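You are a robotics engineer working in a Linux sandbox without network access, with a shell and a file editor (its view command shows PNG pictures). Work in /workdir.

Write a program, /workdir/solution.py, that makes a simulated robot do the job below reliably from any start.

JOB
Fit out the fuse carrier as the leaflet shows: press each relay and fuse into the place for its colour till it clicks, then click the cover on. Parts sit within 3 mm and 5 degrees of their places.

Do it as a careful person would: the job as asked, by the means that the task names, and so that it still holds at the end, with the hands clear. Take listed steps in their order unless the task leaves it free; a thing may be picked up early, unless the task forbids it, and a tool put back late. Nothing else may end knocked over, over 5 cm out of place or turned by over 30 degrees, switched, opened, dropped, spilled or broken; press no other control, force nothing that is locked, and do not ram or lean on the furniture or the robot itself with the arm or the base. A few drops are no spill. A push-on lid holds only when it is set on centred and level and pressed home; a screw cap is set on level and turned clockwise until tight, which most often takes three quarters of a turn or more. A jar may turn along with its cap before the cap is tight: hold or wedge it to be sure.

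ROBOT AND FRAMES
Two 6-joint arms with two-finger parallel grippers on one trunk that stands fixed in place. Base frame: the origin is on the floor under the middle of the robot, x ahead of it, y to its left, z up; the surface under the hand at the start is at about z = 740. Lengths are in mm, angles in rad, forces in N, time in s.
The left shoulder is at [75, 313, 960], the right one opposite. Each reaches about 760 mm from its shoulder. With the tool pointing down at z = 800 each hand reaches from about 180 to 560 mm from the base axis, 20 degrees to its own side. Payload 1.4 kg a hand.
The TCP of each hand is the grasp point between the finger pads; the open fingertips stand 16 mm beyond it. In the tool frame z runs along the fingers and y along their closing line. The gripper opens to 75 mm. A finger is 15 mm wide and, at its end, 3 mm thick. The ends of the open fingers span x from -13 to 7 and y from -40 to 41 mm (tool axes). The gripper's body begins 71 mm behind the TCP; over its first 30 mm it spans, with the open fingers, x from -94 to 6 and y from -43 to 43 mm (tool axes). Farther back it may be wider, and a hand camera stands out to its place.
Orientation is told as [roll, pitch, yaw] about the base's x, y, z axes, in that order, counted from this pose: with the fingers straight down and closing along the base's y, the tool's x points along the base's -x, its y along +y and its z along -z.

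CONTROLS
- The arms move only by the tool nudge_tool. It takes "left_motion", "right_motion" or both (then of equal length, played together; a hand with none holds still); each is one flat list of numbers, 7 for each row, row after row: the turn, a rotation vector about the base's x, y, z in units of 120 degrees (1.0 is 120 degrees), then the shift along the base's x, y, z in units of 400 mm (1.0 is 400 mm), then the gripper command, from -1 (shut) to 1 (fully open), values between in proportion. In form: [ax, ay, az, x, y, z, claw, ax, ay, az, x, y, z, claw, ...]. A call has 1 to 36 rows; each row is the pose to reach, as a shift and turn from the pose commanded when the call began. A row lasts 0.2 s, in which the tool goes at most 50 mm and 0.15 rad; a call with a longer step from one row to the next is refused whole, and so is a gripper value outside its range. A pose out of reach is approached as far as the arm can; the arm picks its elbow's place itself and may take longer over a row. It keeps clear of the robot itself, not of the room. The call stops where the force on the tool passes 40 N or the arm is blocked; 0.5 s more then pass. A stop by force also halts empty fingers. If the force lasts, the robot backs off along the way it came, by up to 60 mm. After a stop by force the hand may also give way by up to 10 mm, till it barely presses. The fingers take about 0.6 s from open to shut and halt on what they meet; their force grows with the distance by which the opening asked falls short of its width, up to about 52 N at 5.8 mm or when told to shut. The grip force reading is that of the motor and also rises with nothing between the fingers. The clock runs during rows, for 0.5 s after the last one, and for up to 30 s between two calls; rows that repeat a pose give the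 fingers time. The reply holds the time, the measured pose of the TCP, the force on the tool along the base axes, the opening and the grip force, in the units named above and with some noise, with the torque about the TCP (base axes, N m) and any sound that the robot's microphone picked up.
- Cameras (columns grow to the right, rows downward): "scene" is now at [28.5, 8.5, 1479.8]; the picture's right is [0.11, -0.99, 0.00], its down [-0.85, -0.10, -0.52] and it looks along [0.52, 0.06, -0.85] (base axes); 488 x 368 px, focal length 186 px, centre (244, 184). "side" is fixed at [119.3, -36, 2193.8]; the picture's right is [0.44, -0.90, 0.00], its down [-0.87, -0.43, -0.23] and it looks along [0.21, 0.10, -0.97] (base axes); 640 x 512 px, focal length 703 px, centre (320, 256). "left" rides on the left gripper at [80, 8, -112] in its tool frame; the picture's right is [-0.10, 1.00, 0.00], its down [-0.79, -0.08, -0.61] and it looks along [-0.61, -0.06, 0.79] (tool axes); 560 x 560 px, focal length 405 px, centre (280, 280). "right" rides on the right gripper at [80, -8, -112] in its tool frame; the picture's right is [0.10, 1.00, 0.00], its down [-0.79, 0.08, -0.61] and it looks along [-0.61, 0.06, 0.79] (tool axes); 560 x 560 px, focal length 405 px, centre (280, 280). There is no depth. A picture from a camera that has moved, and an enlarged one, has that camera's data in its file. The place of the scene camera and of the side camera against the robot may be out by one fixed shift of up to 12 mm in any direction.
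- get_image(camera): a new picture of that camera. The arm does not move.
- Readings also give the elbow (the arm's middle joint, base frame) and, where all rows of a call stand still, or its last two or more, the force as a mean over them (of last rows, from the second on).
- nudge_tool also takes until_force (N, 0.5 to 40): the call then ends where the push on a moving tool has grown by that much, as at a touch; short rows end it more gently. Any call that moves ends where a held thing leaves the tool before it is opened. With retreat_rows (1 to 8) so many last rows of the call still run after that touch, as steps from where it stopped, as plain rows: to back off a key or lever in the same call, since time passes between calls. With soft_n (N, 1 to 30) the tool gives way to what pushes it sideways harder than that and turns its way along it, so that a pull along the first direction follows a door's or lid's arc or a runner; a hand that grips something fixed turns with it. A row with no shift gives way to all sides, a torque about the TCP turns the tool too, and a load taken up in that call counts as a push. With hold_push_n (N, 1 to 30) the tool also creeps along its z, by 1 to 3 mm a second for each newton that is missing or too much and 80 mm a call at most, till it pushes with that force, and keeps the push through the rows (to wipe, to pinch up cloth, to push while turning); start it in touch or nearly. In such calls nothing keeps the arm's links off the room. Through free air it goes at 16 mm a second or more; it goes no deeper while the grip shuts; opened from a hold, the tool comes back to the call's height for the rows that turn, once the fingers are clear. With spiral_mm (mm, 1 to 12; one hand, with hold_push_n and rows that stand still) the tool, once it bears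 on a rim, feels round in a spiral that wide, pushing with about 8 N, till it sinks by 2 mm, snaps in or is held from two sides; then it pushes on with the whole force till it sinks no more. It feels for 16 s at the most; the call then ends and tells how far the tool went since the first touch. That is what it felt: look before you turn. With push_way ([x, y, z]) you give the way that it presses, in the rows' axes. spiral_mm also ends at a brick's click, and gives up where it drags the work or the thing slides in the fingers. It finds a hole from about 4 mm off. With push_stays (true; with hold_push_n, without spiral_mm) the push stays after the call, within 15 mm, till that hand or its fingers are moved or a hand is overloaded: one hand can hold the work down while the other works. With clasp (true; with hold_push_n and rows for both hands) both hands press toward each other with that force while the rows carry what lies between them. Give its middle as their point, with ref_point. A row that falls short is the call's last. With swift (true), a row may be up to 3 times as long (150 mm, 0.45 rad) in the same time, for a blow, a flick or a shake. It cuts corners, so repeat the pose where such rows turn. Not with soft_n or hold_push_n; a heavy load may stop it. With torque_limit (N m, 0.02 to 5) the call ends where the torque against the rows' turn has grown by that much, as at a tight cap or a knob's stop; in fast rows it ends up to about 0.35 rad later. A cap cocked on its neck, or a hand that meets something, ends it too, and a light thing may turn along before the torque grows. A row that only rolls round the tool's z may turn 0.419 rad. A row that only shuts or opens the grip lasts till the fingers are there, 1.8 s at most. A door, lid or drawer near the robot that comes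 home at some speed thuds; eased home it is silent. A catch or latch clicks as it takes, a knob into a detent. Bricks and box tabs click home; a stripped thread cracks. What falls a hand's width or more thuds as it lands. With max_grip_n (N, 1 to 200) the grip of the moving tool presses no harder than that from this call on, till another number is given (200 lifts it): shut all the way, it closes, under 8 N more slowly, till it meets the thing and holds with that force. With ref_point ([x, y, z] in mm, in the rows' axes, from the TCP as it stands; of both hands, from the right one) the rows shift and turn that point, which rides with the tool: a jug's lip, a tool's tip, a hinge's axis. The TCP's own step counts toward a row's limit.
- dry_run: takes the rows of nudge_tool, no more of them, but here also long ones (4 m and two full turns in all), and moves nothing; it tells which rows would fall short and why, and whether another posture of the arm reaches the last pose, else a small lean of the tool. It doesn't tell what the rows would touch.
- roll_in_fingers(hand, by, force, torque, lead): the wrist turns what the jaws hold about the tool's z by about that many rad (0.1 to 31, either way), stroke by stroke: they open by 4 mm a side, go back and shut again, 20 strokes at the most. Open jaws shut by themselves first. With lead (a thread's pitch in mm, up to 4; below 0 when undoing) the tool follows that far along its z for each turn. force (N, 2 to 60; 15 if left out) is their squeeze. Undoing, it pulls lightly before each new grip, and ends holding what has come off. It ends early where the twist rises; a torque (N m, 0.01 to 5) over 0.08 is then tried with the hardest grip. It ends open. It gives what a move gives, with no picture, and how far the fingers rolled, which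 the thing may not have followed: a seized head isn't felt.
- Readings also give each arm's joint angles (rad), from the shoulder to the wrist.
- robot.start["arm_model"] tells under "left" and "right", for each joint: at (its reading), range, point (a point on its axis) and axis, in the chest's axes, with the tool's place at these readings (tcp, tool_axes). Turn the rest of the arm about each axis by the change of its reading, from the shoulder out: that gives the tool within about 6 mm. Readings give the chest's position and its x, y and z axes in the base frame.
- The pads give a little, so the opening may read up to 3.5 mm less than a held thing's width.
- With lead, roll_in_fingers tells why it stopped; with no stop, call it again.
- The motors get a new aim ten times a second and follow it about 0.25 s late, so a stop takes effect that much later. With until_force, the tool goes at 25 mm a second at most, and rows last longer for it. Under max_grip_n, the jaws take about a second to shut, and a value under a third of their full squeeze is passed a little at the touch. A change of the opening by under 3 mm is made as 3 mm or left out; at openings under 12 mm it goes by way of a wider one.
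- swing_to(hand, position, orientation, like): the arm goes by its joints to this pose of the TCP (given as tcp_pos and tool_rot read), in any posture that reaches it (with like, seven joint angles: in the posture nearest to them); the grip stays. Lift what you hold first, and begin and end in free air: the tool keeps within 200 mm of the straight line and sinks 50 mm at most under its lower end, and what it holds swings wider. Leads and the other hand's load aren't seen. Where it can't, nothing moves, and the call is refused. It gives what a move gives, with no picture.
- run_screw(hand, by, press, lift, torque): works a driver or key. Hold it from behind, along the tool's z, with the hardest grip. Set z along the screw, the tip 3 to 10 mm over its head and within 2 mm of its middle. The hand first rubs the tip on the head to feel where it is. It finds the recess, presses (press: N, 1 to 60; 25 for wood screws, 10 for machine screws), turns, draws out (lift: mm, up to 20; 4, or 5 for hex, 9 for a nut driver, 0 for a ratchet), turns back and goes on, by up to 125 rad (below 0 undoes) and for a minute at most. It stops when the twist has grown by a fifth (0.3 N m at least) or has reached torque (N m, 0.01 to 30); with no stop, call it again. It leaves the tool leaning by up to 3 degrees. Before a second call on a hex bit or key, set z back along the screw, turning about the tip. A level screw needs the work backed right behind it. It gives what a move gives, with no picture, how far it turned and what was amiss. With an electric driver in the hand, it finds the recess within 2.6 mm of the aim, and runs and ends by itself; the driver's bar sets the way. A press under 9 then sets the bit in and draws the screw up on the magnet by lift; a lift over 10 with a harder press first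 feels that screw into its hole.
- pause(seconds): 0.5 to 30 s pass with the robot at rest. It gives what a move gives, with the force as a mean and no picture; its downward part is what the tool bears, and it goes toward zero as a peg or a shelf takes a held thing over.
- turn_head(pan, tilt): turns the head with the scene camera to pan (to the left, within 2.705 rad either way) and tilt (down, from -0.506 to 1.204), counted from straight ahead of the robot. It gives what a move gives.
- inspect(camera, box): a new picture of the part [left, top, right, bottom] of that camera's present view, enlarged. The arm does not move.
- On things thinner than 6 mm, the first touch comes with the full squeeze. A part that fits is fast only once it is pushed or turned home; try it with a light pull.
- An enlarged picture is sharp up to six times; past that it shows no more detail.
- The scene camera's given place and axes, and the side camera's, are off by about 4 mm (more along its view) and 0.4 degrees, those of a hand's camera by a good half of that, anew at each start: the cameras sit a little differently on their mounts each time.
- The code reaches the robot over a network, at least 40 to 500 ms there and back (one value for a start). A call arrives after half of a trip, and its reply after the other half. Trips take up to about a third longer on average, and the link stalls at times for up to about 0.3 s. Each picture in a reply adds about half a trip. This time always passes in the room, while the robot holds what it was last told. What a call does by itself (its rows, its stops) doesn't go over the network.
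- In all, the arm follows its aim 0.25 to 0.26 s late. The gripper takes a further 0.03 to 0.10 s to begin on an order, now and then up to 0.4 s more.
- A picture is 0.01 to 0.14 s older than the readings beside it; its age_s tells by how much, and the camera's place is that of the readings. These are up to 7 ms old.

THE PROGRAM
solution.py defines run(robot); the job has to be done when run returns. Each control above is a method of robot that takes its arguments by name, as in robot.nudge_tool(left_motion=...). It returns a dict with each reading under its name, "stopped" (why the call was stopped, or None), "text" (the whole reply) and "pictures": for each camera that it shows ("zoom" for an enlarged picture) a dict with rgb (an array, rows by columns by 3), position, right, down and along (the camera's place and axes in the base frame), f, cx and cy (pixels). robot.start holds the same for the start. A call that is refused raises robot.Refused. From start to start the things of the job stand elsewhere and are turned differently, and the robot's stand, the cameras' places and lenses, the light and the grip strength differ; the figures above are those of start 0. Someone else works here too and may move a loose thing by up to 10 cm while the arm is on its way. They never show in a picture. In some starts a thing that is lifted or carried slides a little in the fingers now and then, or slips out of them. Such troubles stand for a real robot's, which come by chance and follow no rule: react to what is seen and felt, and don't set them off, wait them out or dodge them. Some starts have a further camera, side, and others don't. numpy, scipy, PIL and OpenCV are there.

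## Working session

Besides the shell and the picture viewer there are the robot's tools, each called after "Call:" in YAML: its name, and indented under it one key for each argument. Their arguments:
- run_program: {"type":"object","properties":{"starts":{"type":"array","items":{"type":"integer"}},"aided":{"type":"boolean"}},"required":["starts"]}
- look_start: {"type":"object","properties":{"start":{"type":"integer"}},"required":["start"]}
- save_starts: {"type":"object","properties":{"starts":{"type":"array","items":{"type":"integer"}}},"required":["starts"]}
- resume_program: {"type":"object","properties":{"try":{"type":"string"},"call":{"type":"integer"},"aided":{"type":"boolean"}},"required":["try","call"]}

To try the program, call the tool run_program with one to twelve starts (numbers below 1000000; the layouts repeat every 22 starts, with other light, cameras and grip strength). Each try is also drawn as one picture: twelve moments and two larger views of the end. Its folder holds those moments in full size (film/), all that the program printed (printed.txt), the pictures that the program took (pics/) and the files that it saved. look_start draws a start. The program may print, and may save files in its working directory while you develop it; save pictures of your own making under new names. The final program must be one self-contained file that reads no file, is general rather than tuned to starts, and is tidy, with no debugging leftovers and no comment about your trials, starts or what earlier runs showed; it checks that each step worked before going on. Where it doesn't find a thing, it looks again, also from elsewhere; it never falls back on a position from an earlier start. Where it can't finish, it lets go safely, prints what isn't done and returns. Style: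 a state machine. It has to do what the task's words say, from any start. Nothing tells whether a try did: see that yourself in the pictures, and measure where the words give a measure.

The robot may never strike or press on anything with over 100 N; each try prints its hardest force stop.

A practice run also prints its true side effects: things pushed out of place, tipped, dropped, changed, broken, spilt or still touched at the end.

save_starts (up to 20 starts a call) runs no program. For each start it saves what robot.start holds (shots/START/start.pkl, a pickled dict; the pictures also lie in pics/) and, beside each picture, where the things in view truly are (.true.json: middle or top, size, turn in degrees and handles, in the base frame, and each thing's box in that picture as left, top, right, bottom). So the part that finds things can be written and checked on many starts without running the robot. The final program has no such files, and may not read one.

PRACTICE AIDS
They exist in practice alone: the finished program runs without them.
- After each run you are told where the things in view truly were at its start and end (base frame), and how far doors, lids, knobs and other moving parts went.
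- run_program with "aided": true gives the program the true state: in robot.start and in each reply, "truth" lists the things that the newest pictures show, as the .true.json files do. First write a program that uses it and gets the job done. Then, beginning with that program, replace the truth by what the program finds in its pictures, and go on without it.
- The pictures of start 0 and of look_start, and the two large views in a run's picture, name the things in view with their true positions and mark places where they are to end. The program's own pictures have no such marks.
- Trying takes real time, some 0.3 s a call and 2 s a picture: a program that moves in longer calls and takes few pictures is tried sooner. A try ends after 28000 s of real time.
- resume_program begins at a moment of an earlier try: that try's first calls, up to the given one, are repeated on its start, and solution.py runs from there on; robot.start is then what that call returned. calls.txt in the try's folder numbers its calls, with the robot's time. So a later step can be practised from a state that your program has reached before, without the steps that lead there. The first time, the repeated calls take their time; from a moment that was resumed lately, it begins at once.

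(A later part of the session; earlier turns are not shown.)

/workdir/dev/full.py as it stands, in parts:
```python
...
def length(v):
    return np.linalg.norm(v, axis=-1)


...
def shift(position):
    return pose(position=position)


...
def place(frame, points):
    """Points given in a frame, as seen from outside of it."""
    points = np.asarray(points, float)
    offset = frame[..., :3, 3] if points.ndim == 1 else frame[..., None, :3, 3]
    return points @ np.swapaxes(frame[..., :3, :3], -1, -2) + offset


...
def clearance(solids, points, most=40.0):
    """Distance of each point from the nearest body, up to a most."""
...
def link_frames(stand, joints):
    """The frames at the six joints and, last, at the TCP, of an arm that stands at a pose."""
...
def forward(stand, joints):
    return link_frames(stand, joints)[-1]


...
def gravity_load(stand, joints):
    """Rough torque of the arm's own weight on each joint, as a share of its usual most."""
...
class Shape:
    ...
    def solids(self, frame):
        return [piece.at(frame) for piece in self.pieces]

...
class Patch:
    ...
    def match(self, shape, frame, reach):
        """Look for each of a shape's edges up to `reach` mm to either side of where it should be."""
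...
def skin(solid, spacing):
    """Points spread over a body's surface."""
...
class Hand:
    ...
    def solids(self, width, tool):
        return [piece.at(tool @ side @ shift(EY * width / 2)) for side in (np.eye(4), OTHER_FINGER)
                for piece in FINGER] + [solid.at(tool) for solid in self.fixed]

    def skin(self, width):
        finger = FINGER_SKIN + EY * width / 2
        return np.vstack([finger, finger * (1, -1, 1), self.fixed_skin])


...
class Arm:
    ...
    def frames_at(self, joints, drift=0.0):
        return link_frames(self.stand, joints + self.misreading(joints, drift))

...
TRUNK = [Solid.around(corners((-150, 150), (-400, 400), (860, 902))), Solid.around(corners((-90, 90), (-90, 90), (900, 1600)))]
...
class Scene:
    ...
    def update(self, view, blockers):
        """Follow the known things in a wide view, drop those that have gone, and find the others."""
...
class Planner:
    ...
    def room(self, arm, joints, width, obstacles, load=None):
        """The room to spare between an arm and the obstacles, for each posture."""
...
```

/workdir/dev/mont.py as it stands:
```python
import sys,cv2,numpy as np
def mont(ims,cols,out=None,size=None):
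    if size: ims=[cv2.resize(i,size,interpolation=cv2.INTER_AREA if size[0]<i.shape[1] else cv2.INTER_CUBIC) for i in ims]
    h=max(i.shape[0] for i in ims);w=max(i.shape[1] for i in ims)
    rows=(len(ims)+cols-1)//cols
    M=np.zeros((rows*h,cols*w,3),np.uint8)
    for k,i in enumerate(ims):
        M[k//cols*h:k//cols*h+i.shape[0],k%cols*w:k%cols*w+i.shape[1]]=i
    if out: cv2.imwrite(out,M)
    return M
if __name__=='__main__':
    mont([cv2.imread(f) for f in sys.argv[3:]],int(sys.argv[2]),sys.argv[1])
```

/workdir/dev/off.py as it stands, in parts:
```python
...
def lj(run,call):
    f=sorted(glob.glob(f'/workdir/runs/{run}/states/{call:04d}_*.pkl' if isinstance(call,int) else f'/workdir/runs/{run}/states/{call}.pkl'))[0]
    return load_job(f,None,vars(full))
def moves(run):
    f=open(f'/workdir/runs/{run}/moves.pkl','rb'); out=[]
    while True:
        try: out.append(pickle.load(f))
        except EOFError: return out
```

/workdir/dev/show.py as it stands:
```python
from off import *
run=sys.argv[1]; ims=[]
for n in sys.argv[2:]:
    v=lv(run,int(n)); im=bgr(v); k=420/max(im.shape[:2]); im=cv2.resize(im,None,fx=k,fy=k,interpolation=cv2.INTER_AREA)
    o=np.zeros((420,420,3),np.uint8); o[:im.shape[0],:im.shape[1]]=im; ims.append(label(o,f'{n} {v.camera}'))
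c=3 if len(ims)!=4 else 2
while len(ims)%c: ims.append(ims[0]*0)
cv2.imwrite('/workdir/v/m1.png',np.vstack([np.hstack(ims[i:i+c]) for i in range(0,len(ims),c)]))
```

Call:
run_program:
  starts: [5,6,9,10]
  aided: true

```text
start 5: the program ran to its end; ended at 1220 s after 751 calls; force stops 0; side effects: none; picture: runs/024_start5/film.png
truly, at the start (base frame, mm): blade fuse middle [507.0, 133.0, 744.0], turned -13.0 degrees; blade fuse middle [571.0, 396.0, 744.0], turned 55.0 degrees; blade fuse middle [374.0, 69.0, 744.0], turned 119.0 degrees; blade fuse middle [706.0, 290.0, 744.0], turned 153.0 degrees; blade fuse middle [632.0, 198.0, 744.0], turned -133.0 degrees; blade fuse middle [638.0, -63.0, 744.0], turned 174.0 degrees; blade fuse middle [398.0, -58.0, 744.0], turned 49.0 degrees; blade fuse middle [588.0, -31.0, 744.0], turned -73.0 degrees; relay middle [287.0, -47.0, 752.0], turned 131.0 degrees; relay middle [313.0, -373.0, 752.0], turned -1.0 degrees; relay middle [618.0, -121.0, 752.0], turned 39.0 degrees; relay middle [321.0, -294.0, 752.0], turned 136.0 degrees; fuse cover middle [580.0, -384.0, 773.0], turned 78.0 degrees; relay rack middle [401.0, -334.0, 750.0], turned -96.0 degrees; fuse rack middle [500.0, 228.0, 750.0], turned -96.0 degrees
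truly, at the end (base frame, mm): blade fuse middle [479.0, 57.0, 785.0], turned -96.0 degrees; blade fuse middle [476.0, 29.0, 785.0], turned -96.0 degrees; blade fuse middle [473.0, 2.0, 785.0], turned -96.0 degrees; blade fuse middle [706.0, 290.0, 744.0], turned 153.0 degrees; blade fuse middle [340.0, 5.0, 744.0], turned -117.0 degrees; blade fuse middle [623.0, -72.0, 744.0], turned -6.0 degrees; blade fuse middle [470.0, -26.0, 785.0], turned 84.0 degrees; blade fuse middle [588.0, -31.0, 744.0], turned -73.0 degrees; relay middle [531.0, 37.0, 789.0], turned 84.0 degrees; relay middle [524.0, -18.0, 789.0], turned -97.0 degrees; relay middle [518.0, -74.0, 789.0], turned 83.0 degrees; relay middle [512.0, -129.0, 789.0], turned 83.0 degrees; fuse cover middle [580.0, -384.0, 773.0], turned 78.0 degrees; relay rack middle [401.0, -334.0, 750.0], turned -96.0 degrees
Not done: F5, F6, F7, F8, cover

start 6: the program ran to its end; ended at 3198 s after 2185 calls; force stops 3, the hardest at 44 N; side effects: none; picture: runs/024_start6/film.png
truly, at the start (base frame, mm): blade fuse middle [434.0, 239.0, 744.0], turned -59.0 degrees; blade fuse middle [706.0, -13.0, 744.0], turned 169.0 degrees; blade fuse middle [489.0, 59.0, 744.0], turned 163.0 degrees; blade fuse middle [404.0, 72.0, 744.0], turned 62.0 degrees; blade fuse middle [654.0, -158.0, 744.0], turned -88.0 degrees; blade fuse middle [523.0, 107.0, 746.0], turned 123.0 degrees; blade fuse middle [367.0, -16.0, 744.0], turned -44.0 degrees; blade fuse middle [721.0, 88.0, 744.0], turned 82.0 degrees; relay middle [328.0, -381.0, 752.0], turned 93.0 degrees; relay middle [376.0, -116.0, 752.0], turned -33.0 degrees; relay middle [337.0, -166.0, 752.0], turned 87.0 degrees; relay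 middle [612.0, -221.0, 754.0], turned 78.0 degrees; fuse cover middle [602.0, -482.0, 773.0], turned -119.0 degrees; fuse rack middle [584.0, 191.0, 750.0], turned -101.0 degrees; relay rack middle [438.0, -360.0, 750.0], turned -101.0 degrees
truly, at the end (base frame, mm): blade fuse middle [549.0, 23.0, 785.0], turned 79.0 degrees; blade fuse middle [706.0, -13.0, 744.0], turned 169.0 degrees; blade fuse middle [538.0, -32.0, 785.0], turned -101.0 degrees; blade fuse middle [533.0, -59.0, 785.0], turned 79.0 degrees; blade fuse middle [654.0, -158.0, 744.0], turned -88.0 degrees; blade fuse middle [523.0, 107.0, 746.0], turned 123.0 degrees; blade fuse middle [367.0, -16.0, 744.0], turned -44.0 degrees; blade fuse middle [695.0, 148.0, 744.0], turned -127.0 degrees; relay middle [598.0, -1.0, 789.0], turned 78.0 degrees; relay middle [587.0, -56.0, 789.0], turned 78.0 degrees; relay middle [576.0, -111.0, 789.0], turned 79.0 degrees; relay middle [565.0, -166.0, 789.0], turned 79.0 degrees; fuse cover middle [602.0, -482.0, 773.0], turned -119.0 degrees; relay rack middle [438.0, -360.0, 750.0], turned -101.0 degrees
Not done: F2, F5, F6, F7, F8, cover

start 9: the program ran to its end; ended at 919 s after 628 calls; force stops 0; side effects: none; picture: runs/024_start9/film.png
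truly, at the start (base frame, mm): blade fuse middle [567.0, 358.0, 744.0], turned 116.0 degrees; blade fuse middle [633.0, 272.0, 744.0], turned 71.0 degrees; blade fuse middle [366.0, 115.0, 744.0], turned -52.0 degrees; blade fuse middle [594.0, 210.0, 744.0], turned 108.0 degrees; blade fuse middle [652.0, 130.0, 744.0], turned -119.0 degrees; blade fuse middle [293.0, 202.0, 744.0], turned 124.0 degrees; blade fuse middle [358.0, 198.0, 744.0], turned -75.0 degrees; blade fuse middle [644.0, 1.0, 744.0], turned -55.0 degrees; relay middle [261.0, -245.0, 752.0], turned -163.0 degrees; relay middle [336.0, -75.0, 752.0], turned 156.0 degrees; relay middle [277.0, -359.0, 752.0], turned -123.0 degrees; relay middle [327.0, -8.0, 752.0], turned 92.0 degrees; fuse cover middle [623.0, -414.0, 773.0], turned 159.0 degrees; fuse rack middle [505.0, 219.0, 750.0], turned -96.0 degrees; relay rack middle [408.0, -344.0, 750.0], turned -96.0 degrees
truly, at the end (base frame, mm): blade fuse middle [567.0, 358.0, 744.0], turned 116.0 degrees; blade fuse middle [627.0, 283.0, 744.0], turned 70.0 degrees; blade fuse middle [479.0, -8.0, 785.0], turned -96.0 degrees; blade fuse middle [594.0, 210.0, 744.0], turned 108.0 degrees; blade fuse middle [652.0, 130.0, 744.0], turned -119.0 degrees; blade fuse middle [485.0, 48.0, 785.0], turned 84.0 degrees; blade fuse middle [476.0, -36.0, 785.0], turned 84.0 degrees; blade fuse middle [644.0, 1.0, 744.0], turned -55.0 degrees; relay middle [524.0, -83.0, 789.0], turned -96.0 degrees; relay middle [530.0, -27.0, 789.0], turned 83.0 degrees; relay middle [536.0, 28.0, 789.0], turned 84.0 degrees; relay middle [518.0, -139.0, 789.0], turned 83.0 degrees; fuse cover middle [623.0, -414.0, 773.0], turned 159.0 degrees; relay rack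 middle [408.0, -344.0, 750.0], turned -96.0 degrees
Not done: F2, F5, F6, F7, F8, cover

start 10: the program ran to its end; ended at 1618 s after 1062 calls; force stops 0; side effects: none; picture: runs/024_start10/film.png
truly, at the start (base frame, mm): blade fuse middle [389.0, 332.0, 744.0], turned -157.0 degrees; blade fuse middle [382.0, 94.0, 744.0], turned -68.0 degrees; blade fuse middle [556.0, 465.0, 744.0], turned -96.0 degrees; blade fuse middle [305.0, 311.0, 744.0], turned -91.0 degrees; blade fuse middle [438.0, -9.0, 744.0], turned 107.0 degrees; blade fuse middle [453.0, 114.0, 744.0], turned 139.0 degrees; blade fuse middle [466.0, 204.0, 744.0], turned -170.0 degrees; blade fuse middle [570.0, 224.0, 750.0], turned 88.0 degrees; relay middle [484.0, 58.0, 754.0], turned -94.0 degrees; relay middle [358.0, -90.0, 752.0], turned -169.0 degrees; relay middle [366.0, -223.0, 752.0], turned 149.0 degrees; relay middle [475.0, -406.0, 752.0], turned 148.0 degrees; fuse cover middle [764.0, -322.0, 773.0], turned 20.0 degrees; relay rack middle [501.0, -232.0, 750.0], turned -91.0 degrees; fuse rack middle [551.0, 337.0, 750.0], turned -91.0 degrees
truly, at the end (base frame, mm): blade fuse middle [546.0, 165.0, 785.0], turned -91.0 degrees; blade fuse middle [545.0, 137.0, 785.0], turned -91.0 degrees; blade fuse middle [544.0, 109.0, 785.0], turned -91.0 degrees; blade fuse middle [305.0, 311.0, 744.0], turned -91.0 degrees; blade fuse middle [438.0, -9.0, 744.0], turned 107.0 degrees; blade fuse middle [453.0, 114.0, 744.0], turned 139.0 degrees; blade fuse middle [322.0, -20.0, 744.0], turned -150.0 degrees; blade fuse middle [570.0, 224.0, 750.0], turned 88.0 degrees; relay middle [598.0, 149.0, 789.0], turned 89.0 degrees; relay middle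 [598.0, 93.0, 789.0], turned 88.0 degrees; relay middle [596.0, 38.0, 789.0], turned 88.0 degrees; relay middle [594.0, -18.0, 789.0], turned -92.0 degrees; fuse cover middle [764.0, -322.0, 773.0], turned 20.0 degrees
Not done: F4, F5, F6, F7, F8, cover
```

```bash
cd /workdir; cat > dev/sm <<'E'
#!/usr/bin/env python3
"""sm RUN... : one line per socket with the state letters and setbacks"""
import sys,glob,re
A=dict(FIND_CARRIER='',CALIBRATE='',READ_LEAFLET='',CHOOSE='',SEARCH='?',APPROACH='a',DRAG='D',GRASP='g',DECIDE='',HAND_OVER='H',PUT_DOWN='P',SET_IN='s',PRESS='p',CHECK='c',PRESS_AGAIN='R',RECOVER='',FINISH='$')
for pat in sys.argv[1:]:
  for d in sorted(glob.glob(f'/workdir/runs/{pat}*')):
    out='';cur=None;last=''
    for l in open(d+'/log.txt'):
        w=l.split()
        if len(w)<4 or not re.match(r'c\d+$',w[0]): continue
        if w[3]=='STATE':
            if w[5]!=cur and A[w[4]]: cur=w[5]; out+=f' {cur}@{w[0][1:]}:'
            out+=A[w[4]]
        elif w[3]=='SETBACK': t=' '.join(w[4:])[:50]; out+=f'[{w[0]} {"=" if t==last else t}]'; last=t
        elif w[3]=='landed': out+='.'
        elif w[3]=='push' and w[5]=='0': out+='!'
        elif w[3]=='stopped': out+='<'+' '.join(w[5:])[:14]+'>'
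        elif w[3]=='CRASH': out+=' CRASH'
    print(d.split('/')[-1],out,w[2])
E
chmod +x dev/sm; dev/sm 024
```

```text
024_start10  K1@95:agHPags.pc K2@165:agHPags.p!!!cRc K3@252:agHPagPags..pc K4@345:agHPag[c387 the fingers shut to 0 mm]agPagHs....[c476 the part doesn't go in]s.pc F1@509:agPagHs.pc F2@582:ag[c590 the fingers shut to 7 mm]ag[c619 the fingers shut to 0 mm]agPagHs.pc F3@712:ag[c722 =]agPagHs.pc F4@817:agPag[c841 =]ag[c870 =]ag[c898 the fingers shut to 8 mm]agPagPagPagPagPagPagPagHs[c1054 the hand's camera doesn't make out the carrier]$ 1125s
024_start5  K1@89:agHs.pc K2@138:agHPags.pc K3@199:aDaDagPagHs.pc K4@304:agPagHs.pc F1@373:aDa[c395 the thing isn't where it was]aDaDagHs..pc F2@507:agHs.pc F3@559:agHs.pc F4@610:agHs.pc F5@664:agH[c677 no clear path]H[c683 the taking hand doesn't make out the part]H[c690 =]PagH[c709 =]H[c715 =]H[c721 =]PagH[c743 =]$ 882s
024_start6  K1@91:agPagHPagPags.pc K2@181:agHs.pc K3@232:agPagHs.pc K4@300:a[c302 the thing isn't where it was]?agPagHs.pc F1@383:agHs..p!!<stopped in row>![c428 the part has caught beside its place]s..p!!<stopped in row>![c451 =]s..p!!<stopped in row>![c473 =]PagHs..pc F2@543:aDaDaDaDaDaDaDaD F3@703:agHs..pc F4@764:agHs.pc F2@815:aDaDaDaDaDaDaDaDaDaDaDaDaDaDaDaDaDaDaDaDaDaDaDaDaDaDaDaDaDaDaDaDaDaDaDaDaDaDaDaDaDaDaDaDaDaDaDaDaDaDaDaDaDaDaDaDaDaDaDaDaDaDaDaDaDaD 2426s
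024_start9  K1@89:agHs....pc K2@160:agHs.pc K3@210:agHs.pc K4@259:agHs.pc F1@314:agHs.pc F2@362:a[c370 the thing's pose stays unclear]a[c394 =]a[c418 =]a[c442 =] F3@458:agHs.pc F4@504:agHs.pc F2@553:a[c561 =]aDa[c605 =]a[c627 =]$ 675s
```

```bash
cd /workdir && dev/lg 024_start10 215 252 | cut -c1-150 | grep -v settle; dev/lg 024_start10 378 388 | cut -c1-150;  dev/lg 024_start10 582 620 | cut -c1-150; dev/lg 024_start10 712 722 | cut -c1-150
```

```text
c215 v58 262s   push 22.00 0 [ 3.5 0.27 -1.24 -0.32 -0.73 0. ] [-1. 1.4 -1.1]
c216 v58 267s   push 32.00 0 [ 3.66 0.11 -0.31 -0.07 -0.49 0.15] [ 0.9 -0.1 -1.7]
c217 v58 272s   push 42.00 0 [ 4.31 -0.6 0.62 -0.88 -1. -0.17] [ 1.1 0.5 -2.9]
c218 v59 272s   hold left 29.00 0.67 0.90 0.85 [ 0.53 -0.19 -4.12 -0.01 -10.19 0.15]
c221 v60 275s STATE CHECK K2 t=384
c223 v62 276s   sits K2 False 0.60 0.94 1.00 [-0.15 0.13 3.17 -0.86 0.72 0.13]
c225 v63 278s   sits K2 False 0.72 0.98 1.00 [-0. -0. -0.19 -1.89 -0.72 -0.76]
c225 v63 278s STATE PRESS_AGAIN K2 t=389
c231 v63 286s   TEXT heard: snap
c231 v63 286s   push 22.00 1 [ 4.69 -1.24 1.68 -0.45 -1.01 0.1 ] [-2.5 0.3 1.6]
c233 v63 287s STATE CHECK K2 t=409
c235 v65 288s   sits K2 True 0.76 0.96 1.00 [ 0.31 -0.04 1.03 0.97 3.24 -0.1 ]
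c235 v65 288s STATE CHOOSE K2 t=409
c252 v67 297s STATE APPROACH K3 t=414
c252 v67 298s   reach right black [ 368.21 -218.48 751.93] 42.00 [127.5]
c378 v92 436s   TEXT right hand out of reach, approached as far as the arm can: row 20 (row 20: the arm would meet the robot's body; short by 9.0 mm a
c379 v93 436s   seen 0.82 0.91 1.00 [ 0.66 2.63 -1.32 0.09 -0.13 0.41] -1.34
c379 v93 436s STATE GRASP K4 t=624
c380 v93 437s   TEXT right hand out of reach, approached as far as the arm can: row 2 (row 2: the arm would meet the robot's body; short by 5.0 mm and
c380 v93 437s   settle [-1.17 -6.26 9.38]
c381 v93 437s   TEXT right hand out of reach, approached as far as the arm can: row 2 (row 2: the arm would meet the robot's body; short by 5.0 mm and
c381 v93 437s   settle [-1.23 -6.37 9.33]
c382 v93 437s   TEXT right hand out of reach, approached as far as the arm can: row 1 (row 1: the arm would meet the robot's body; short by 3.0 mm and
c382 v93 437s   settle [-1.23 -6.37 9.33]
c383 v93 438s   TEXT right hand out of reach, approached as far as the arm can: row 3 (row 3: the arm would meet the robot's body; short by 5.0 mm and
c383 v93 438s   settle [-1.92 -7.01 8.91]
c386 v93 441s   at grasp [ 1.32 -4.21 8.52 0.19 0.2 -0.89] [-0.2 0. 1.8]
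c387 v93 441s SETBACK the fingers shut to 0 mm
c387 v93 441s STATE RECOVER K4 t=635
c582 v133 653s STATE APPROACH F2 t=907
c582 v133 653s   reach right yellow [378.79 97.08 745.85] 41.00 [105.]
c584 v134 657s   seen 0.90 0.98 1.00 [ 2.04 -0.29 -2.01 3.8 -0.68 0.09] -0.64
c584 v134 657s STATE GRASP F2 t=917
c585 v134 660s   settle [-13.53 -16.21 28.22]
c586 v134 661s   settle [-17.41 -11.07 9.22]
c587 v134 661s   settle [-16.4 -12.77 -1.46]
c588 v134 662s   settle [ -4.57 -21.99 -7.2 ]
c589 v134 664s   at grasp [-10.86 -1.63 1.95 1.54 2.22 -0.12] [-2.1 -1.9 0.3]
c590 v134 665s SETBACK the fingers shut to 7 mm
c590 v134 665s STATE RECOVER F2 t=930
c592 v134 666s STATE CHOOSE F2 t=933
c609 v136 674s gone fuse yellow [380.97 97.61 744.43] 0.16 0.16 1.00
c609 v136 677s STATE APPROACH F2 t=939
c609 v136 677s   reach right yellow [371.13 112.95 744.44] 41.00 [112.5]
c611 v137 680s   seen 0.92 0.98 1.00 [ 0.58 0.99 -0.08 -1.12 -0.26 -0.27] -0.47
c611 v137 681s STATE GRASP F2 t=950
c612 v137 681s   settle [-4.49 -5.39 1.86]
c613 v137 682s   settle [-3.56 -3.24 -4.16]
c614 v137 683s   settle [-4.98 -2.26 -0.47]
c615 v137 683s   settle [ 6.51 6.16 16.01]
c618 v137 686s   at grasp [ 1.33 1.69 4.4 1.02 -0.8 0.01] [-0.9 -0.3 2.5]
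c619 v137 687s SETBACK the fingers shut to 0 mm
c619 v137 687s STATE RECOVER F2 t=964
c712 v153 779s STATE APPROACH F3 t=1084
c712 v153 779s   reach left red [557.98 468.06 744.43] 41.00 [-112.5]
c714 v154 782s   seen 0.72 0.92 1.00 [ 1.89 6.56 0.13 1.75 -1.57 -1.9 ] -0.29
c714 v154 782s STATE GRASP F3 t=1094
c715 v154 783s   settle [-1.49 -4.33 -5.54]
c716 v154 784s   settle [ 0.19 -2.68 -1.78]
c717 v154 784s   settle [7.83 1. 6. ]
c718 v154 785s   settle [ 1.45 -0.69 3.54]
c721 v154 788s   at grasp [ 6.71 0.37 11.19 0.44 -1.31 0.07] [ 0.8 -0.5 5.4]
c722 v154 788s SETBACK the fingers shut to 0 mm
c722 v154 788s STATE RECOVER F3 t=1108
```

```bash
cd /workdir && grep -h "out of reach" runs/02[34]*/log.txt | sed 's/.*TEXT//' | cut -c1-330 | awk 'NR<=2'; grep -c "out of reach," runs/02[34]*/log.txt; cat > dev/mv.py <<'E'
from off import *
run=sys.argv[1]; M=moves(run)
for r in sys.argv[2:]:
    a,b=map(int,r.split('-'))
    for m in M:
        if a<=m['call']<=b: print(m['call'],m['arm'][0],'q',m['q1'],'aim-q',((m['aims'][-1]-m['q1'])*1000).round().astype(int),'goal-q',None if m['goal'] is None else ((m['goal']-m['q1'])*1000).round().astype(int),'F',m['force'].round().astype(int),round(m['width'],1))
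E
python dev/mv.py 024_start10 378-380 583-589 713-720; python dev/show.py 024_start10 93 134 154
```

```text
c554 v154 648s SETBACK the thing is out of reach
c568 v156 660s SETBACK the thing is out of reach
runs/023_start5/log.txt:0
runs/023_start6/log.txt:0
runs/024_start10/log.txt:5
runs/024_start5/log.txt:15
runs/024_start6/log.txt:0
runs/024_start9/log.txt:0
378 r q [ 1.02  0.53  1.9   0.5  -0.61  1.25] aim-q [ 32  21   4 -12 -18  21] goal-q [ 28   1   3  -2 -16  10] F [ 0 -1  0] 43.2
380 r q [ 1.02  0.53  1.91  0.5  -0.61  1.24] aim-q [ 39  50   9 -64 -27 -11] goal-q [ 11  29   5 -52 -12 -13] F [-1  0  0] 43.2
583 r q [0.66 0.85 1.3  0.94 0.32 1.83] aim-q [  63   50   36 -135  -61   28] goal-q [  81  139 -148   11 -129   71] F [0 1 1] 41.8
585 r q [0.7  0.87 1.4  0.78 0.32 1.87] aim-q [  70   73    8 -128  -85   32] goal-q [  37  115 -134    9  -91   26] F [0 0 0] 41.8
586 r q [0.73 0.92 1.38 0.77 0.26 1.89] aim-q [  71   79  -15 -107  -83   35] goal-q [   3   72 -111   17  -31    5] F [1 1 0] 41.8
587 r q [0.74 0.94 1.36 0.78 0.24 1.89] aim-q [ 69  84 -23 -99 -82  30] goal-q [ -2  43 -92  10  -8  -3] F [0 0 1] 41.8
588 r q [0.71 0.97 1.33 0.79 0.23 1.87] aim-q [  63   79  -14 -110  -75   21] goal-q [ 29  18 -62  -6   5  21] F [-1  0  1] 41.8
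589 r q [0.74 0.99 1.32 0.74 0.28 1.9 ] aim-q [  71   93  -24 -106  -71   27] goal-q [  0  24 -55  21 -47  -5] F [-2 -2  0] 41.8
713 l q [ 0.26  1.1   0.94  0.98  0.35 -1.14] aim-q [ -8  23 -30  12  15 -13] goal-q [ -4   6 -26  25  11  -4] F [-3 -1  1] 41.0
715 l q [ 0.27  1.12  0.98  0.88  0.37 -1.09] aim-q [  2   8   9 -10  12   5] goal-q [  4 -13  11 -14  -1   3] F [0 0 1] 41.0
716 l q [ 0.27  1.11  0.99  0.87  0.37 -1.08] aim-q [  4 -21   6  -7   0   6] goal-q [ 3 -6 -1 -1 -2  1] F [ 2  0 -1] 41.0
717 l q [ 0.28  1.11  0.97  0.87  0.37 -1.08] aim-q [  3 -24  13  -7  -1   4] goal-q [ 0 -4 23  0 -2  0] F [2 0 0] 41.0
718 l q [ 0.27  1.09  1.    0.86  0.37 -1.08] aim-q [  0 -14  -2   2  -2  -2] goal-q [ 2  8 -8  4 -1  1] F [0 0 0] 41.0
719 l q [ 0.28  1.12  0.96  0.86  0.37 -1.08] aim-q [  6  22   8 -18  -5   7] goal-q [  3  12  25 -11  -4   2] F [-3 -1  3] 41.0
720 l q [ 0.28  1.11  0.97  0.85  0.37 -1.07] aim-q [ 6 31 13 -7 -3  4] goal-q [ 3 21 10  0 -1 -2] F [0 0 6] 41.0
```

View /workdir/v/m1.png

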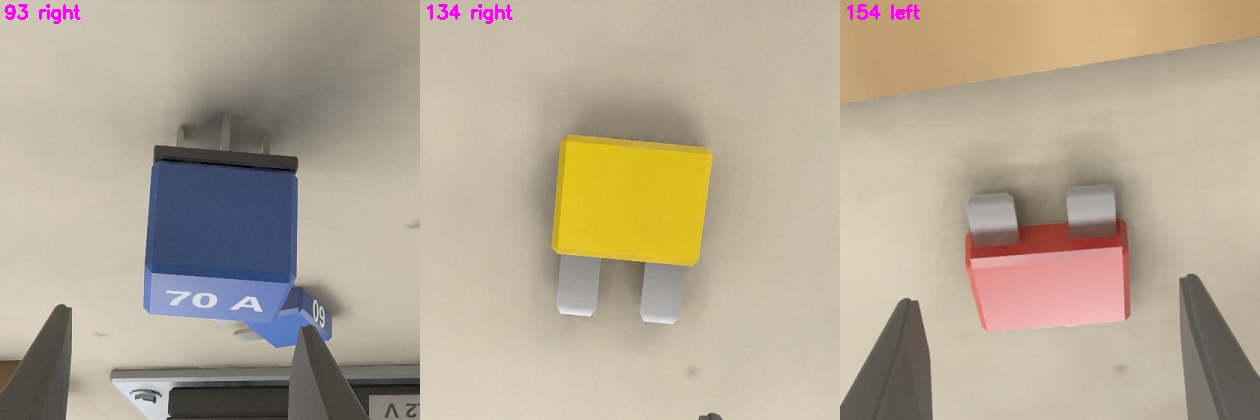

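```bash
cd /workdir && grep -h "out of reach," runs/024_start5/log.txt | cut -c1-330 | awk 'NR<=1'; grep -h "out of reach," runs/024_start5/log.txt | sed 's/out of reach, approached as far as the arm can//' | cut -c1-130 | head -6; cat > dev/t2.py <<'E'
from off import *
j=lj('024_start10',379); a=j.rig.arms[1]
F=link_frames(a.drawn_stand,a.joints); print([f[:3,3].round() for f in F], (F[-1]@a.mount)[:3,3])
h=place(F[-1],a.hand.skin(a.width)); c=clearance(TRUNK,h,200); print(c.min(),h[c.argmin()],a.hand.skin(a.width)[c.argmin()])
import matplotlib
E
python dev/t2.py
```

```text
c634 v149 735s   TEXT right hand out of reach, approached as far as the arm can: row 1 (row 1: the arm would meet the other arm; short by 5.0 mm and 0.017 rad)
c634 v149 735s   TEXT right hand : row 1 (row 1: the arm would meet the other arm; short by 5.0 mm and 0.017 rad)
c635 v149 736s   TEXT right hand : row 1 (row 1: the arm would meet the other arm; short by 44.0 mm and 0.122 rad)
c637 v150 737s   TEXT right hand : row 1 (row 1: the arm would meet the other arm; short by 26.0 mm and 0.07 rad)
c681 v159 796s   TEXT right hand : row 4 (row 4: joint 4 at its end (1 is at the shoulder); short by 5.0 mm and 0.017 rad)
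c685 v162 805s   TEXT right hand : row 1 (row 1: joint 4 at its end (1 is at the shoulder); short by 42.0 mm and 0.087 rad)
c687 v162 808s   TEXT right hand : row 1 (row 1: joint 4 at its end (1 is at the shoulder); short by 30.0 mm and 0.105 rad)
[array([  60., -300.,  960.]), array([  70., -283.,  960.]), array([ 140., -170., 1188.]), array([ 247.,    5., 1040.]), array([255.,  17., 968.]), array([255.,  17., 968.]), array([317.,   1., 808.])] [191.53  29.76 847.38]
14.769693460115633 [164.77  21.84 859.54] [  90.85  -22.81 -132.5 ]Traceback (most recent call last):
  File "/workdir/dev/t2.py", line 5, in <module>
    import matplotlib
ModuleNotFoundError: No module named 'matplotlib'
```

```bash
cd /workdir && dev/lg 024_start5 626 692 | grep -v "STATE RECOVER\|held\|STATE DECIDE" | sed 's/out of reach, approached as far as the arm can//' | cut -c1-150 | awk '{c=substr($1,2)+0} c<640 || c>672'; python dev/mv.py 024_start5 628-637 681-682; cat > dev/t2.py <<'E'
from off import *
j=lj('024_start5',637) if glob.glob('/workdir/runs/024_start5/states/0637*') else lj('024_start5',635)
M=moves('024_start5')
for c in (633,634,635,637):
    q={m['arm']:m['q1'] for m in M if m['call']<=c}
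    L,R=j.rig.arms
    print(c,j.planner.room(R,q['right'],40,L.solids(q['left'])),[f[:3,3].round() for f in R.frames_at(q['right'])[2:]],[f[:3,3].round() for f in L.frames_at(q['left'])[2:]])
E
python dev/t2.py
```

```text
c626 v148 728s   settle [ 0.14 1.82 -0.38]
c627 v148 729s   settle [ 0.43 1.25 -1.31]
c628 v149 729s   taker sees 0.83 0.97 0.28 [ 0.01 -0.15 -0.01 0.03 -0.08 -0. ]
c629 v149 731s   settle [-0.13 3.36 0.25]
c630 v149 732s   settle [-0.55 3.77 -0.16]
c631 v149 733s   settle [ 0.32 1.37 -0.27]
c634 v149 735s   TEXT right hand : row 1 (row 1: the arm would meet the other arm; short by 5.0 mm and 0.017 rad)
c635 v149 736s   TEXT right hand : row 1 (row 1: the arm would meet the other arm; short by 44.0 mm and 0.122 rad)
c636 v150 737s   hold left 8.10 0.82 0.96 0.16 [ 0.17 -0.03 -0.05 -0.01 0.12 0.04]
c636 v150 737s STATE SET_IN F4 t=1034
c637 v150 737s   TEXT right hand : row 1 (row 1: the arm would meet the other arm; short by 26.0 mm and 0.07 rad)
c675 v158 775s   hold left 27.70 0.92 0.83 0.89 [ 0.63 -0.1 -1.34 -0.23 -0.06 0.66]
c675 v158 779s   handover 2.51 [1.12 1.14 1.15]
c675 v158 779s STATE HAND_OVER F5 t=1090
c677 v158 784s SETBACK no clear path
c678 v159 785s   hold left 27.70 0.91 0.82 0.89 [ 0. -0.01 0.01 0.01 0.02 -0.01]
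c678 v159 791s   handover 2.67 [1.12 1.14 1.15]
c678 v159 791s STATE HAND_OVER F5 t=1098
c681 v159 796s   TEXT right hand : row 4 (row 4: joint 4 at its end (1 is at the shoulder); short by 5.0 mm and 0.017 rad)
c682 v160 797s   hold left 27.70 0.92 0.85 0.89 [ 0. 0.01 -0. -0. -0.01 -0.04]
c683 v161 798s   taker sees 0.00 0.45 0.00 [0. 0. 0. 0. 0. 0.]
c683 v161 798s SETBACK the taking hand doesn't make out the part
c684 v162 798s   hold left 27.70 0.92 0.85 0.89 [-0.02 -0. 0.02 0.01 -0. -0.01]
c684 v162 802s   handover 2.49 [1.12 1.14 1.16]
c684 v162 802s STATE HAND_OVER F5 t=1107
c685 v162 805s   TEXT right hand : row 1 (row 1: joint 4 at its end (1 is at the shoulder); short by 42.0 mm and 0.087 rad)
c687 v162 808s   TEXT right hand : row 1 (row 1: joint 4 at its end (1 is at the shoulder); short by 30.0 mm and 0.105 rad)
c689 v163 809s   hold left 27.70 0.90 0.86 0.89 [ 0.02 0. -0.03 0. 0.04 -0.06]
c690 v164 810s   taker sees 0.00 0.45 0.00 [0. 0. 0. 0. 0. 0.]
c690 v164 810s SETBACK the taking hand doesn't make out the part
c690 v164 810s STATE PUT_DOWN F5 t=1118
c690 v164 810s   put down 0.35 1.08
c691 v164 812s   TEXT right hand : row 3 (row 3: joint 4 at its end (1 is at the shoulder); short by 21.0 mm and 0.052 rad)
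629 l q [-1.08  0.73  1.44  0.81 -0.15  1.46] aim-q [-4 20  0 -8  9 -8] goal-q [ -2   8 -12   0   2  -5] F [0 1 1] 21.1
630 l q [-1.08  0.73  1.44  0.82 -0.14  1.45] aim-q [ -3  21 -16  -5   7  -5] goal-q [  0   6 -10  -3  -2   0] F [-1  2  0] 21.1
631 l q [-1.08  0.73  1.44  0.81 -0.14  1.45] aim-q [ -2  20 -16  -4  -4  -2] goal-q [-1  3 -7  3  1 -1] F [-1  1 -1] 21.1
632 l q [-1.08  0.73  1.44  0.81 -0.14  1.45] aim-q [  0  19 -16   1  -4  -1] goal-q None F [-1  2  1] 8.1
633 r q [0.14 0.8  1.93 0.83 0.92 0.79] aim-q [ 10   8   0 -11  10   9] goal-q None F [ 0 -1  1] 38.7
634 r q [0.14 0.8  1.92 0.83 0.92 0.79] aim-q [ -91  -31 -105  220  -42 -139] goal-q [ -97  -15 -102  223  -41 -140] F [1 1 0] 38.7
635 r q [0.14 0.8  1.93 0.83 0.92 0.8 ] aim-q [-1393 -1130   -71   519  -956  -845] goal-q [-1342 -1100   -26   471  -916  -796] F [ 0 -1  1] 38.7
637 r q [0.14 0.8  1.93 0.83 0.92 0.8 ] aim-q [-1440 -1175   -95   560 -1004  -889] goal-q [-1342 -1100   -26   471  -916  -796] F [ 1  0 -1] 38.7
681 r q [0.19 0.73 1.62 1.52 0.55 0.72] aim-q [  625  -259    17 -1793  -716 -2528] goal-q [  902    -6   306 -2055  -381 -2209] F [-3  0  0] 20.7
633 1.4742566982138765 [array([ 265., -266., 1145.]), array([ 416., -244.,  945.]), array([ 388., -249.,  877.]), array([ 388., -249.,  877.]), array([ 305., -112.,  812.])] [array([ 154.,  123., 1154.]), array([ 265.,  -84., 1063.]), array([270., -93., 990.]), array([270., -93., 990.]), array([299., -99., 820.])]
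634 2.169265428370066 [array([ 264., -266., 1146.]), array([ 416., -244.,  946.]), array([ 388., -249.,  877.]), array([ 388., -249.,  877.]), array([ 306., -113.,  813.])] [array([ 154.,  123., 1154.]), array([ 265.,  -84., 1063.]), array([270., -93., 990.]), array([270., -93., 990.]), array([299., -99., 820.])]
635 1.7400443983656242 [array([ 264., -266., 1146.]), array([ 416., -244.,  946.]), array([ 388., -249.,  877.]), array([ 388., -249.,  877.]), array([ 306., -112.,  813.])] [array([ 154.,  123., 1154.]), array([ 265.,  -84., 1063.]), array([270., -93., 990.]), array([270., -93., 990.]), array([299., -99., 820.])]
637 1.7400443983656242 [array([ 264., -266., 1146.]), array([ 416., -244.,  946.]), array([ 388., -249.,  877.]), array([ 388., -249.,  877.]), array([ 306., -112.,  813.])] [array([ 154.,  123., 1154.]), array([ 265.,  -84., 1063.]), array([270., -93., 990.]), array([270., -93., 990.]), array([299., -99., 820.])]
```

```bash
cd /workdir && cat > dev/t_lag.py <<'E'
from off import *
RUNS={'019_start1':9999,'019_start2':9999,'023_start5':9999,'023_start6':9999,'024_start5':630,'024_start6':420,'024_start9':9999,'024_start10':377}
def data():
    out={}
    for r,lim in RUNS.items():
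        M=moves(r); stop=min([m['call'] for m in M if m['stopped']]+[9999])
        for name,y in (('left',300),('right',-300)):
            S=shift((60,y,960)); rows=[]
            for m in M:
                if m['arm']!=name or m['call']>=stop or (name=='right' and m['call']>lim) or m['goal'] is None: continue
                A=np.vstack([m['aim0'],m['aims']]); 
                way=np.zeros(6)
                for s in np.diff(A,axis=0): way=np.clip(way+s/.004,-1,1)
                m.update(way=way,lag=A[-1]-m['q1'],load=gravity_load(S,m['q1']),z=forward(S,m['q1'])[2,3],n=len(A)-1,last=A[-1]-A[-2],S=S)
                rows.append(m)
            out[r,name]=rows
    return out
if __name__=='__main__':
  D=data()
  for j in range(6):
    print('joint',j+1)
    for k,rows in D.items():
        rows=[m for m in rows if length(m['force'])<2.8 and abs(m['way'][j])>.99 and (m['q1']-m['q0'])[j]*m['way'][j]>.004 and m['z']>770]
        if len(rows)<25: continue
        y=np.array([m['lag'][j] for m in rows])*1e3; w=np.array([m['way'][j] for m in rows]); l=np.array([m['load'][j] for m in rows]); fast=np.array([m['n']<=4 and abs(m['last']).max()>.06 for m in rows])*1.; v=np.array([m['last'][j]/max(abs(m['last']).max(),.13) for m in rows])
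        def fit(*c):
            X=np.column_stack(c); b=np.linalg.lstsq(X,y,rcond=None)[0]; e=y-X@b; return b.round(1),round(e[fast==0].std(),1),round(e[fast==1].std(),1)
        if j in (1,2) or k[0]=='024_start9': print(' ',k[0][4:],k[1][0],len(y),*fit(w*0+1,w),'|',*fit(w*0+1,l,w,w*abs(l),v*fast),'load',l.min().round(2),l.max().round(2))
E
python dev/t_lag.py
```

```text
joint 1
  start9 l 66 [-0.5  1.4] 1.9 3.1 | [-0.6  0.   2.1  0.  -1.5] 1.8 3.0 load 0.0 0.0
  start9 r 49 [-0.9  4.1] 1.7 3.8 | [-0.9  0.   3.2  0.   2.7] 1.4 3.5 load 0.0 0.0
joint 2
  start1 l 55 [ 1.4 11.4] 3.7 4.6 | [ 1.1 -2.1 -1.5 16.1  2.4] 2.5 2.9 load 0.24 1.15
  start1 r 75 [ 1.  11.4] 3.3 5.1 | [ 2.8 -3.2  7.6  5.4  0.3] 3.4 4.6 load 0.24 1.21
  start2 l 77 [0.7 9.4] 4.6 12.6 | [ 12.7 -15.5  23.5 -11.5 -16. ] 4.0 10.2 load 0.24 1.17
  start2 r 48 [ 0.6 12.3] 4.4 7.4 | [-1.5 -0.2 -2.1 18.3 -2.1] 3.9 4.9 load 0.24 1.16
  start5 l 78 [ 0.2 10.2] 5.0 5.6 | [ 0.2 -3.7  0.9 14.4 -0.1] 2.6 4.7 load 0.24 1.11
  start5 r 100 [-0.6 11. ] 4.9 5.1 | [-0.2 -2.8  5.1  8.8  0.5] 3.7 4.9 load 0.24 1.16
  start6 l 126 [ 1.6 10.4] 4.7 4.2 | [ 1.9 -3.   3.8  9.2  2.8] 3.5 3.9 load 0.24 1.16
  start6 r 147 [ 1.4 10.7] 5.1 4.3 | [ 4.  -5.5  5.9  7.9  0.1] 3.4 3.2 load 0.24 1.16
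  start5 l 100 [ 1.3 12.2] 4.2 5.7 | [ 8.2 -9.3 11.   3.3 -0.5] 4.1 5.0 load 0.24 1.19
  start5 r 94 [-0.1 12.3] 5.1 5.0 | [ 1.2 -3.6  3.8 11.2  0.8] 4.4 4.1 load 0.24 1.17
  start6 l 60 [ 0.5 12.7] 3.4 4.4 | [ 3.7 -5.6  4.3 11.1  1.2] 2.2 2.9 load 0.24 1.16
  start6 r 67 [ 0.1 13.1] 4.3 5.6 | [ 1.3 -3.   2.6 12.8  0.2] 3.4 4.3 load 0.24 1.16
  start9 l 85 [-1.2 11.3] 4.0 7.2 | [ 3.1 -7.6  4.3  9.7  1.7] 3.3 6.5 load 0.24 1.2
  start9 r 65 [ 1.1 10.9] 4.2 4.2 | [ 4.1 -5.5  5.6  8.1 -0.5] 3.4 3.3 load 0.24 1.11
  start10 l 142 [-0.9 12.3] 4.0 6.1 | [ 6.8 -9.3 12.   2.1 -1.4] 3.7 5.0 load 0.23 1.14
  start10 r 49 [-0.4 10.6] 4.0 5.0 | [ 4.2 -7.9  7.5  6.6 -2.5] 3.0 3.7 load 0.24 1.18
joint 3
  start1 l 51 [-2.4  5.7] 5.3 4.3 | [-3.6  1.1  4.6  0.5  5.4] 5.2 4.1 load 0.3 0.9
  start1 r 81 [-3.2  5.3] 4.8 6.8 | [-5.6  3.   3.1  2.7  1.2] 4.9 6.6 load 0.48 0.92
  start2 l 89 [-1.2  3.9] 5.1 19.7 | [ -0.7  -0.   11.1  -6.7 -17.9] 5.1 18.6 load 0.46 0.87
  start2 r 51 [-2.8  5.8] 5.5 9.0 | [ 0.3 -5.2  3.4  0.2 14.9] 5.4 7.6 load 0.44 0.91
  start5 l 78 [-0.7  6. ] 5.1 6.2 | [ 4.1 -6.4  4.4  1.6  2.7] 5.0 6.2 load 0.47 0.9
  start5 r 104 [0.8 6.3] 5.9 7.3 | [ 0.6 -0.1  3.3  2.5  5.3] 5.7 7.2 load 0.36 0.9
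  start6 l 128 [-0.8  6.5] 5.3 6.0 | [-8.9  9.7  5.3 -0.5  6.9] 5.4 5.7 load 0.51 0.94
  start6 r 151 [-3.2  6.6] 4.1 6.5 | [-6.5  4.1  2.1  5.5  0.7] 4.2 6.4 load 0.54 0.91
  start5 l 104 [-2.1  6.5] 7.9 9.0 | [-9.8 10.2  5.3  2.3 -3. ] 8.0 8.6 load 0.4 0.9
  start5 r 96 [-1.2  6. ] 6.6 5.6 | [ 0.8 -3.   2.3  4.1  4.7] 6.6 5.1 load 0.35 0.9
  start6 l 58 [-1.8  7.1] 4.1 5.1 | [-9.5  9.3 10.9 -6.5 10.8] 4.1 4.3 load 0.48 0.94
  start6 r 70 [-1.9  5.7] 5.4 5.1 | [-5.1  3.8  2.9  3.1  3.1] 5.4 4.9 load 0.58 0.91
  start9 l 92 [-1.2  5.8] 6.0 10.7 | [-6.8  7.3  3.2  1.5  7.6] 6.1 10.3 load 0.35 0.94
  start9 r 63 [-1.1  6.1] 5.7 5.1 | [ 2.3 -4.4 11.8 -7.8  5.5] 5.6 4.6 load 0.47 0.88
  start10 l 144 [-0.2  7.1] 5.5 7.2 | [-3.   3.3 -2.3 11.3  4. ] 5.4 6.8 load 0.39 0.92
  start10 r 51 [-0.3  5. ] 3.5 6.3 | [-0.7  0.7  8.8 -5.2  1.4] 3.6 6.0 load 0.29 0.92
joint 4
  start9 l 93 [1.8 5.1] 5.2 7.7 | [ 1.5  0.6  6.4 -4.5 -0.1] 5.2 7.7 load -0.52 0.77
  start9 r 76 [-1.4  5.3] 5.5 5.5 | [-1.2 -0.9  4.4  2.4  1. ] 5.6 5.1 load -0.21 0.81
joint 5
  start9 l 67 [-0.1  6.3] 3.6 3.1 | [ 0.5 -1.1  4.   9.1  3.8] 2.9 2.5 load -0.46 0.65
  start9 r 45 [0.9 4.8] 2.8 4.0 | [0.9 0.8 3.6 6.8 2.3] 2.9 3.6 load -0.47 0.36
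joint 6
  start9 l 77 [0.3 3.7] 2.9 4.5 | [ 0.3  0.   3.8  0.  -0.2] 2.9 4.5 load -0.0 0.0
  start9 r 48 [-0.4  4.6] 3.0 3.9 | [-0.5 -0.   4.1  0.   1.6] 2.9 3.9 load -0.0 0.0
```

```bash
cd /workdir && cat > dev/t_lag2.py <<'E'
from t_lag import *
D=data(); rows=[m for r in D.values() for m in r]
for m in rows: m['ok']=(length(m['force'])<3.2)&(abs(m['way'])>.99)&((m['q1']-m['q0'])*m['way']>.004)&(m['z']>770); m['fast']=abs(m['last']).max()>.03
Y=np.array([m['lag'] for m in rows])*1e3; W=np.array([m['way'] for m in rows]); L=np.array([m['load'] for m in rows]); OK=np.array([m['ok'] for m in rows]); F=np.array([m['fast'] for m in rows]); Q=np.array([m['q1'] for m in rows]); dQ=np.array([m['q1']-m['q0'] for m in rows])
E=np.zeros_like(Y)
for j in range(6):
    X=np.column_stack([W[:,j]*0+1,L[:,j],W[:,j],W[:,j]*abs(L[:,j]),W[:,j]*F]); ok=OK[:,j]&(abs(Y[:,j])<45); OK[:,j]=ok; b=np.linalg.lstsq(X[ok],Y[ok,j],rcond=None)[0]; E[:,j]=Y[:,j]-X@b
    P=np.array([m['parts'][j,0]+m['parts'][j,1]*m['way'][j] for m in rows])*1e3
    pair=ok[1:]&ok[:-1]&(abs(dQ[1:]).max(1)<.3)
    rs=lambda e:round(1.48*np.median(abs(e)),1)
    print(j+1,b,ok.sum(),'global',E[ok&~F,j].std().round(1),rs(E[ok&~F,j]),'filter',(Y[:,j]-P)[ok&~F].std().round(1),rs((Y[:,j]-P)[ok&~F]),'autocorr slow/fast',[np.corrcoef(E[1:,j][p],E[:-1,j][p])[0,1].round(2) for p in (pair&~F[:-1],pair&F[:-1])])
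ok=OK[:,1:4].all(1); print(np.corrcoef(E[ok,1:4].T))
for j in (1,2,3):
  for name,x in (('q',Q[:,j]),('|dq|',abs(dQ[:,j]))):
    ok=OK[:,j]&~F; o=np.argsort(x[ok]); print(j+1,name,[(round(x[ok][s].mean(),3),round((E[:,j]*(W[:,j] if name!='q' else 1))[ok][s].mean(),1),round(E[ok,j][s].std(),1)) for s in np.array_split(o,6)])
  ok=OK[:,j]; fs=np.arange(2,700,.5); p=[abs((E[ok,j]*np.exp(1j*f*Q[ok,j])).mean()) for f in fs]; print(' periodic',fs[np.argmax(p)],max(p),np.median(p))
E
python dev/t_lag2.py | sed 's/np.float64//g'
```

```text
1 [ 0.01  0.    3.32  0.   -0.01] 1132 global 2.0 1.7 filter 2.9 2.5 autocorr slow/fast [(0.45), (0.25)]
2 [ 2.26 -4.01  6.06  8.45 -0.95] 1410 global 3.8 3.3 filter 4.7 4.3 autocorr slow/fast [(0.12), (0.05)]
3 [-3.45  2.51  3.11  3.28  0.91] 1455 global 5.7 5.0 filter 7.1 6.2 autocorr slow/fast [(0.16), (0.15)]
4 [ 0.46 -2.8   5.02  2.79 -1.27] 1565 global 5.8 5.1 filter 6.9 6.6 autocorr slow/fast [(0.12), (0.13)]
5 [-0.01 -3.02  3.59  8.36  0.7 ] 1143 global 3.7 3.2 filter 5.2 4.1 autocorr slow/fast [(0.17), (0.2)]
6 [-0.13 -0.    4.83  0.    0.2 ] 1214 global 3.4 3.4 filter 4.4 4.5 autocorr slow/fast [(0.09), (0.15)]
[[ 1.   -0.66  0.46]
 [-0.66  1.   -0.67]
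 [ 0.46 -0.67  1.  ]]
2 q [((0.476), (-1.0), (2.8)), ((0.647), (-0.8), (3.0)), ((0.739), (-0.7), (3.2)), ((0.83), (-0.3), (3.5)), ((0.94), (-0.6), (4.8)), ((1.086), (0.1), (4.9))]
2 |dq| [((0.008), (-1.6), (4.3)), ((0.022), (-1.1), (4.8)), ((0.036), (-0.2), (3.2)), ((0.049), (0.5), (3.7)), ((0.063), (1.3), (3.3)), ((0.103), (1.1), (3.2))]
 periodic 216.5 0.4336208877696983 0.13381766660709982
3 q [((0.876), (-1.2), (8.6)), ((1.121), (0.5), (6.6)), ((1.428), (1.1), (5.1)), ((1.64), (-0.5), (4.0)), ((1.783), (-0.5), (3.8)), ((2.042), (0.3), (3.9))]
3 |dq| [((0.007), (0.6), (4.4)), ((0.014), (-1.2), (6.2)), ((0.024), (-0.2), (5.7)), ((0.034), (0.7), (5.5)), ((0.054), (-0.2), (6.4)), ((0.101), (0.3), (5.4))]
 periodic 99.0 0.7071115038196745 0.21156263778703466
4 q [((-0.457), (0.3), (5.1)), ((0.465), (-0.8), (6.7)), ((0.702), (-1.9), (5.6)), ((0.792), (-1.1), (5.2)), ((0.871), (-0.5), (4.8)), ((1.013), (-1.0), (6.8))]
4 |dq| [((0.008), (-0.7), (5.3)), ((0.016), (-1.2), (6.0)), ((0.029), (0.8), (5.6)), ((0.055), (0.4), (7.0)), ((0.087), (1.1), (5.6)), ((0.185), (-0.5), (5.0))]
 periodic 6.5 0.6745328217988599 0.1751033053039467
```

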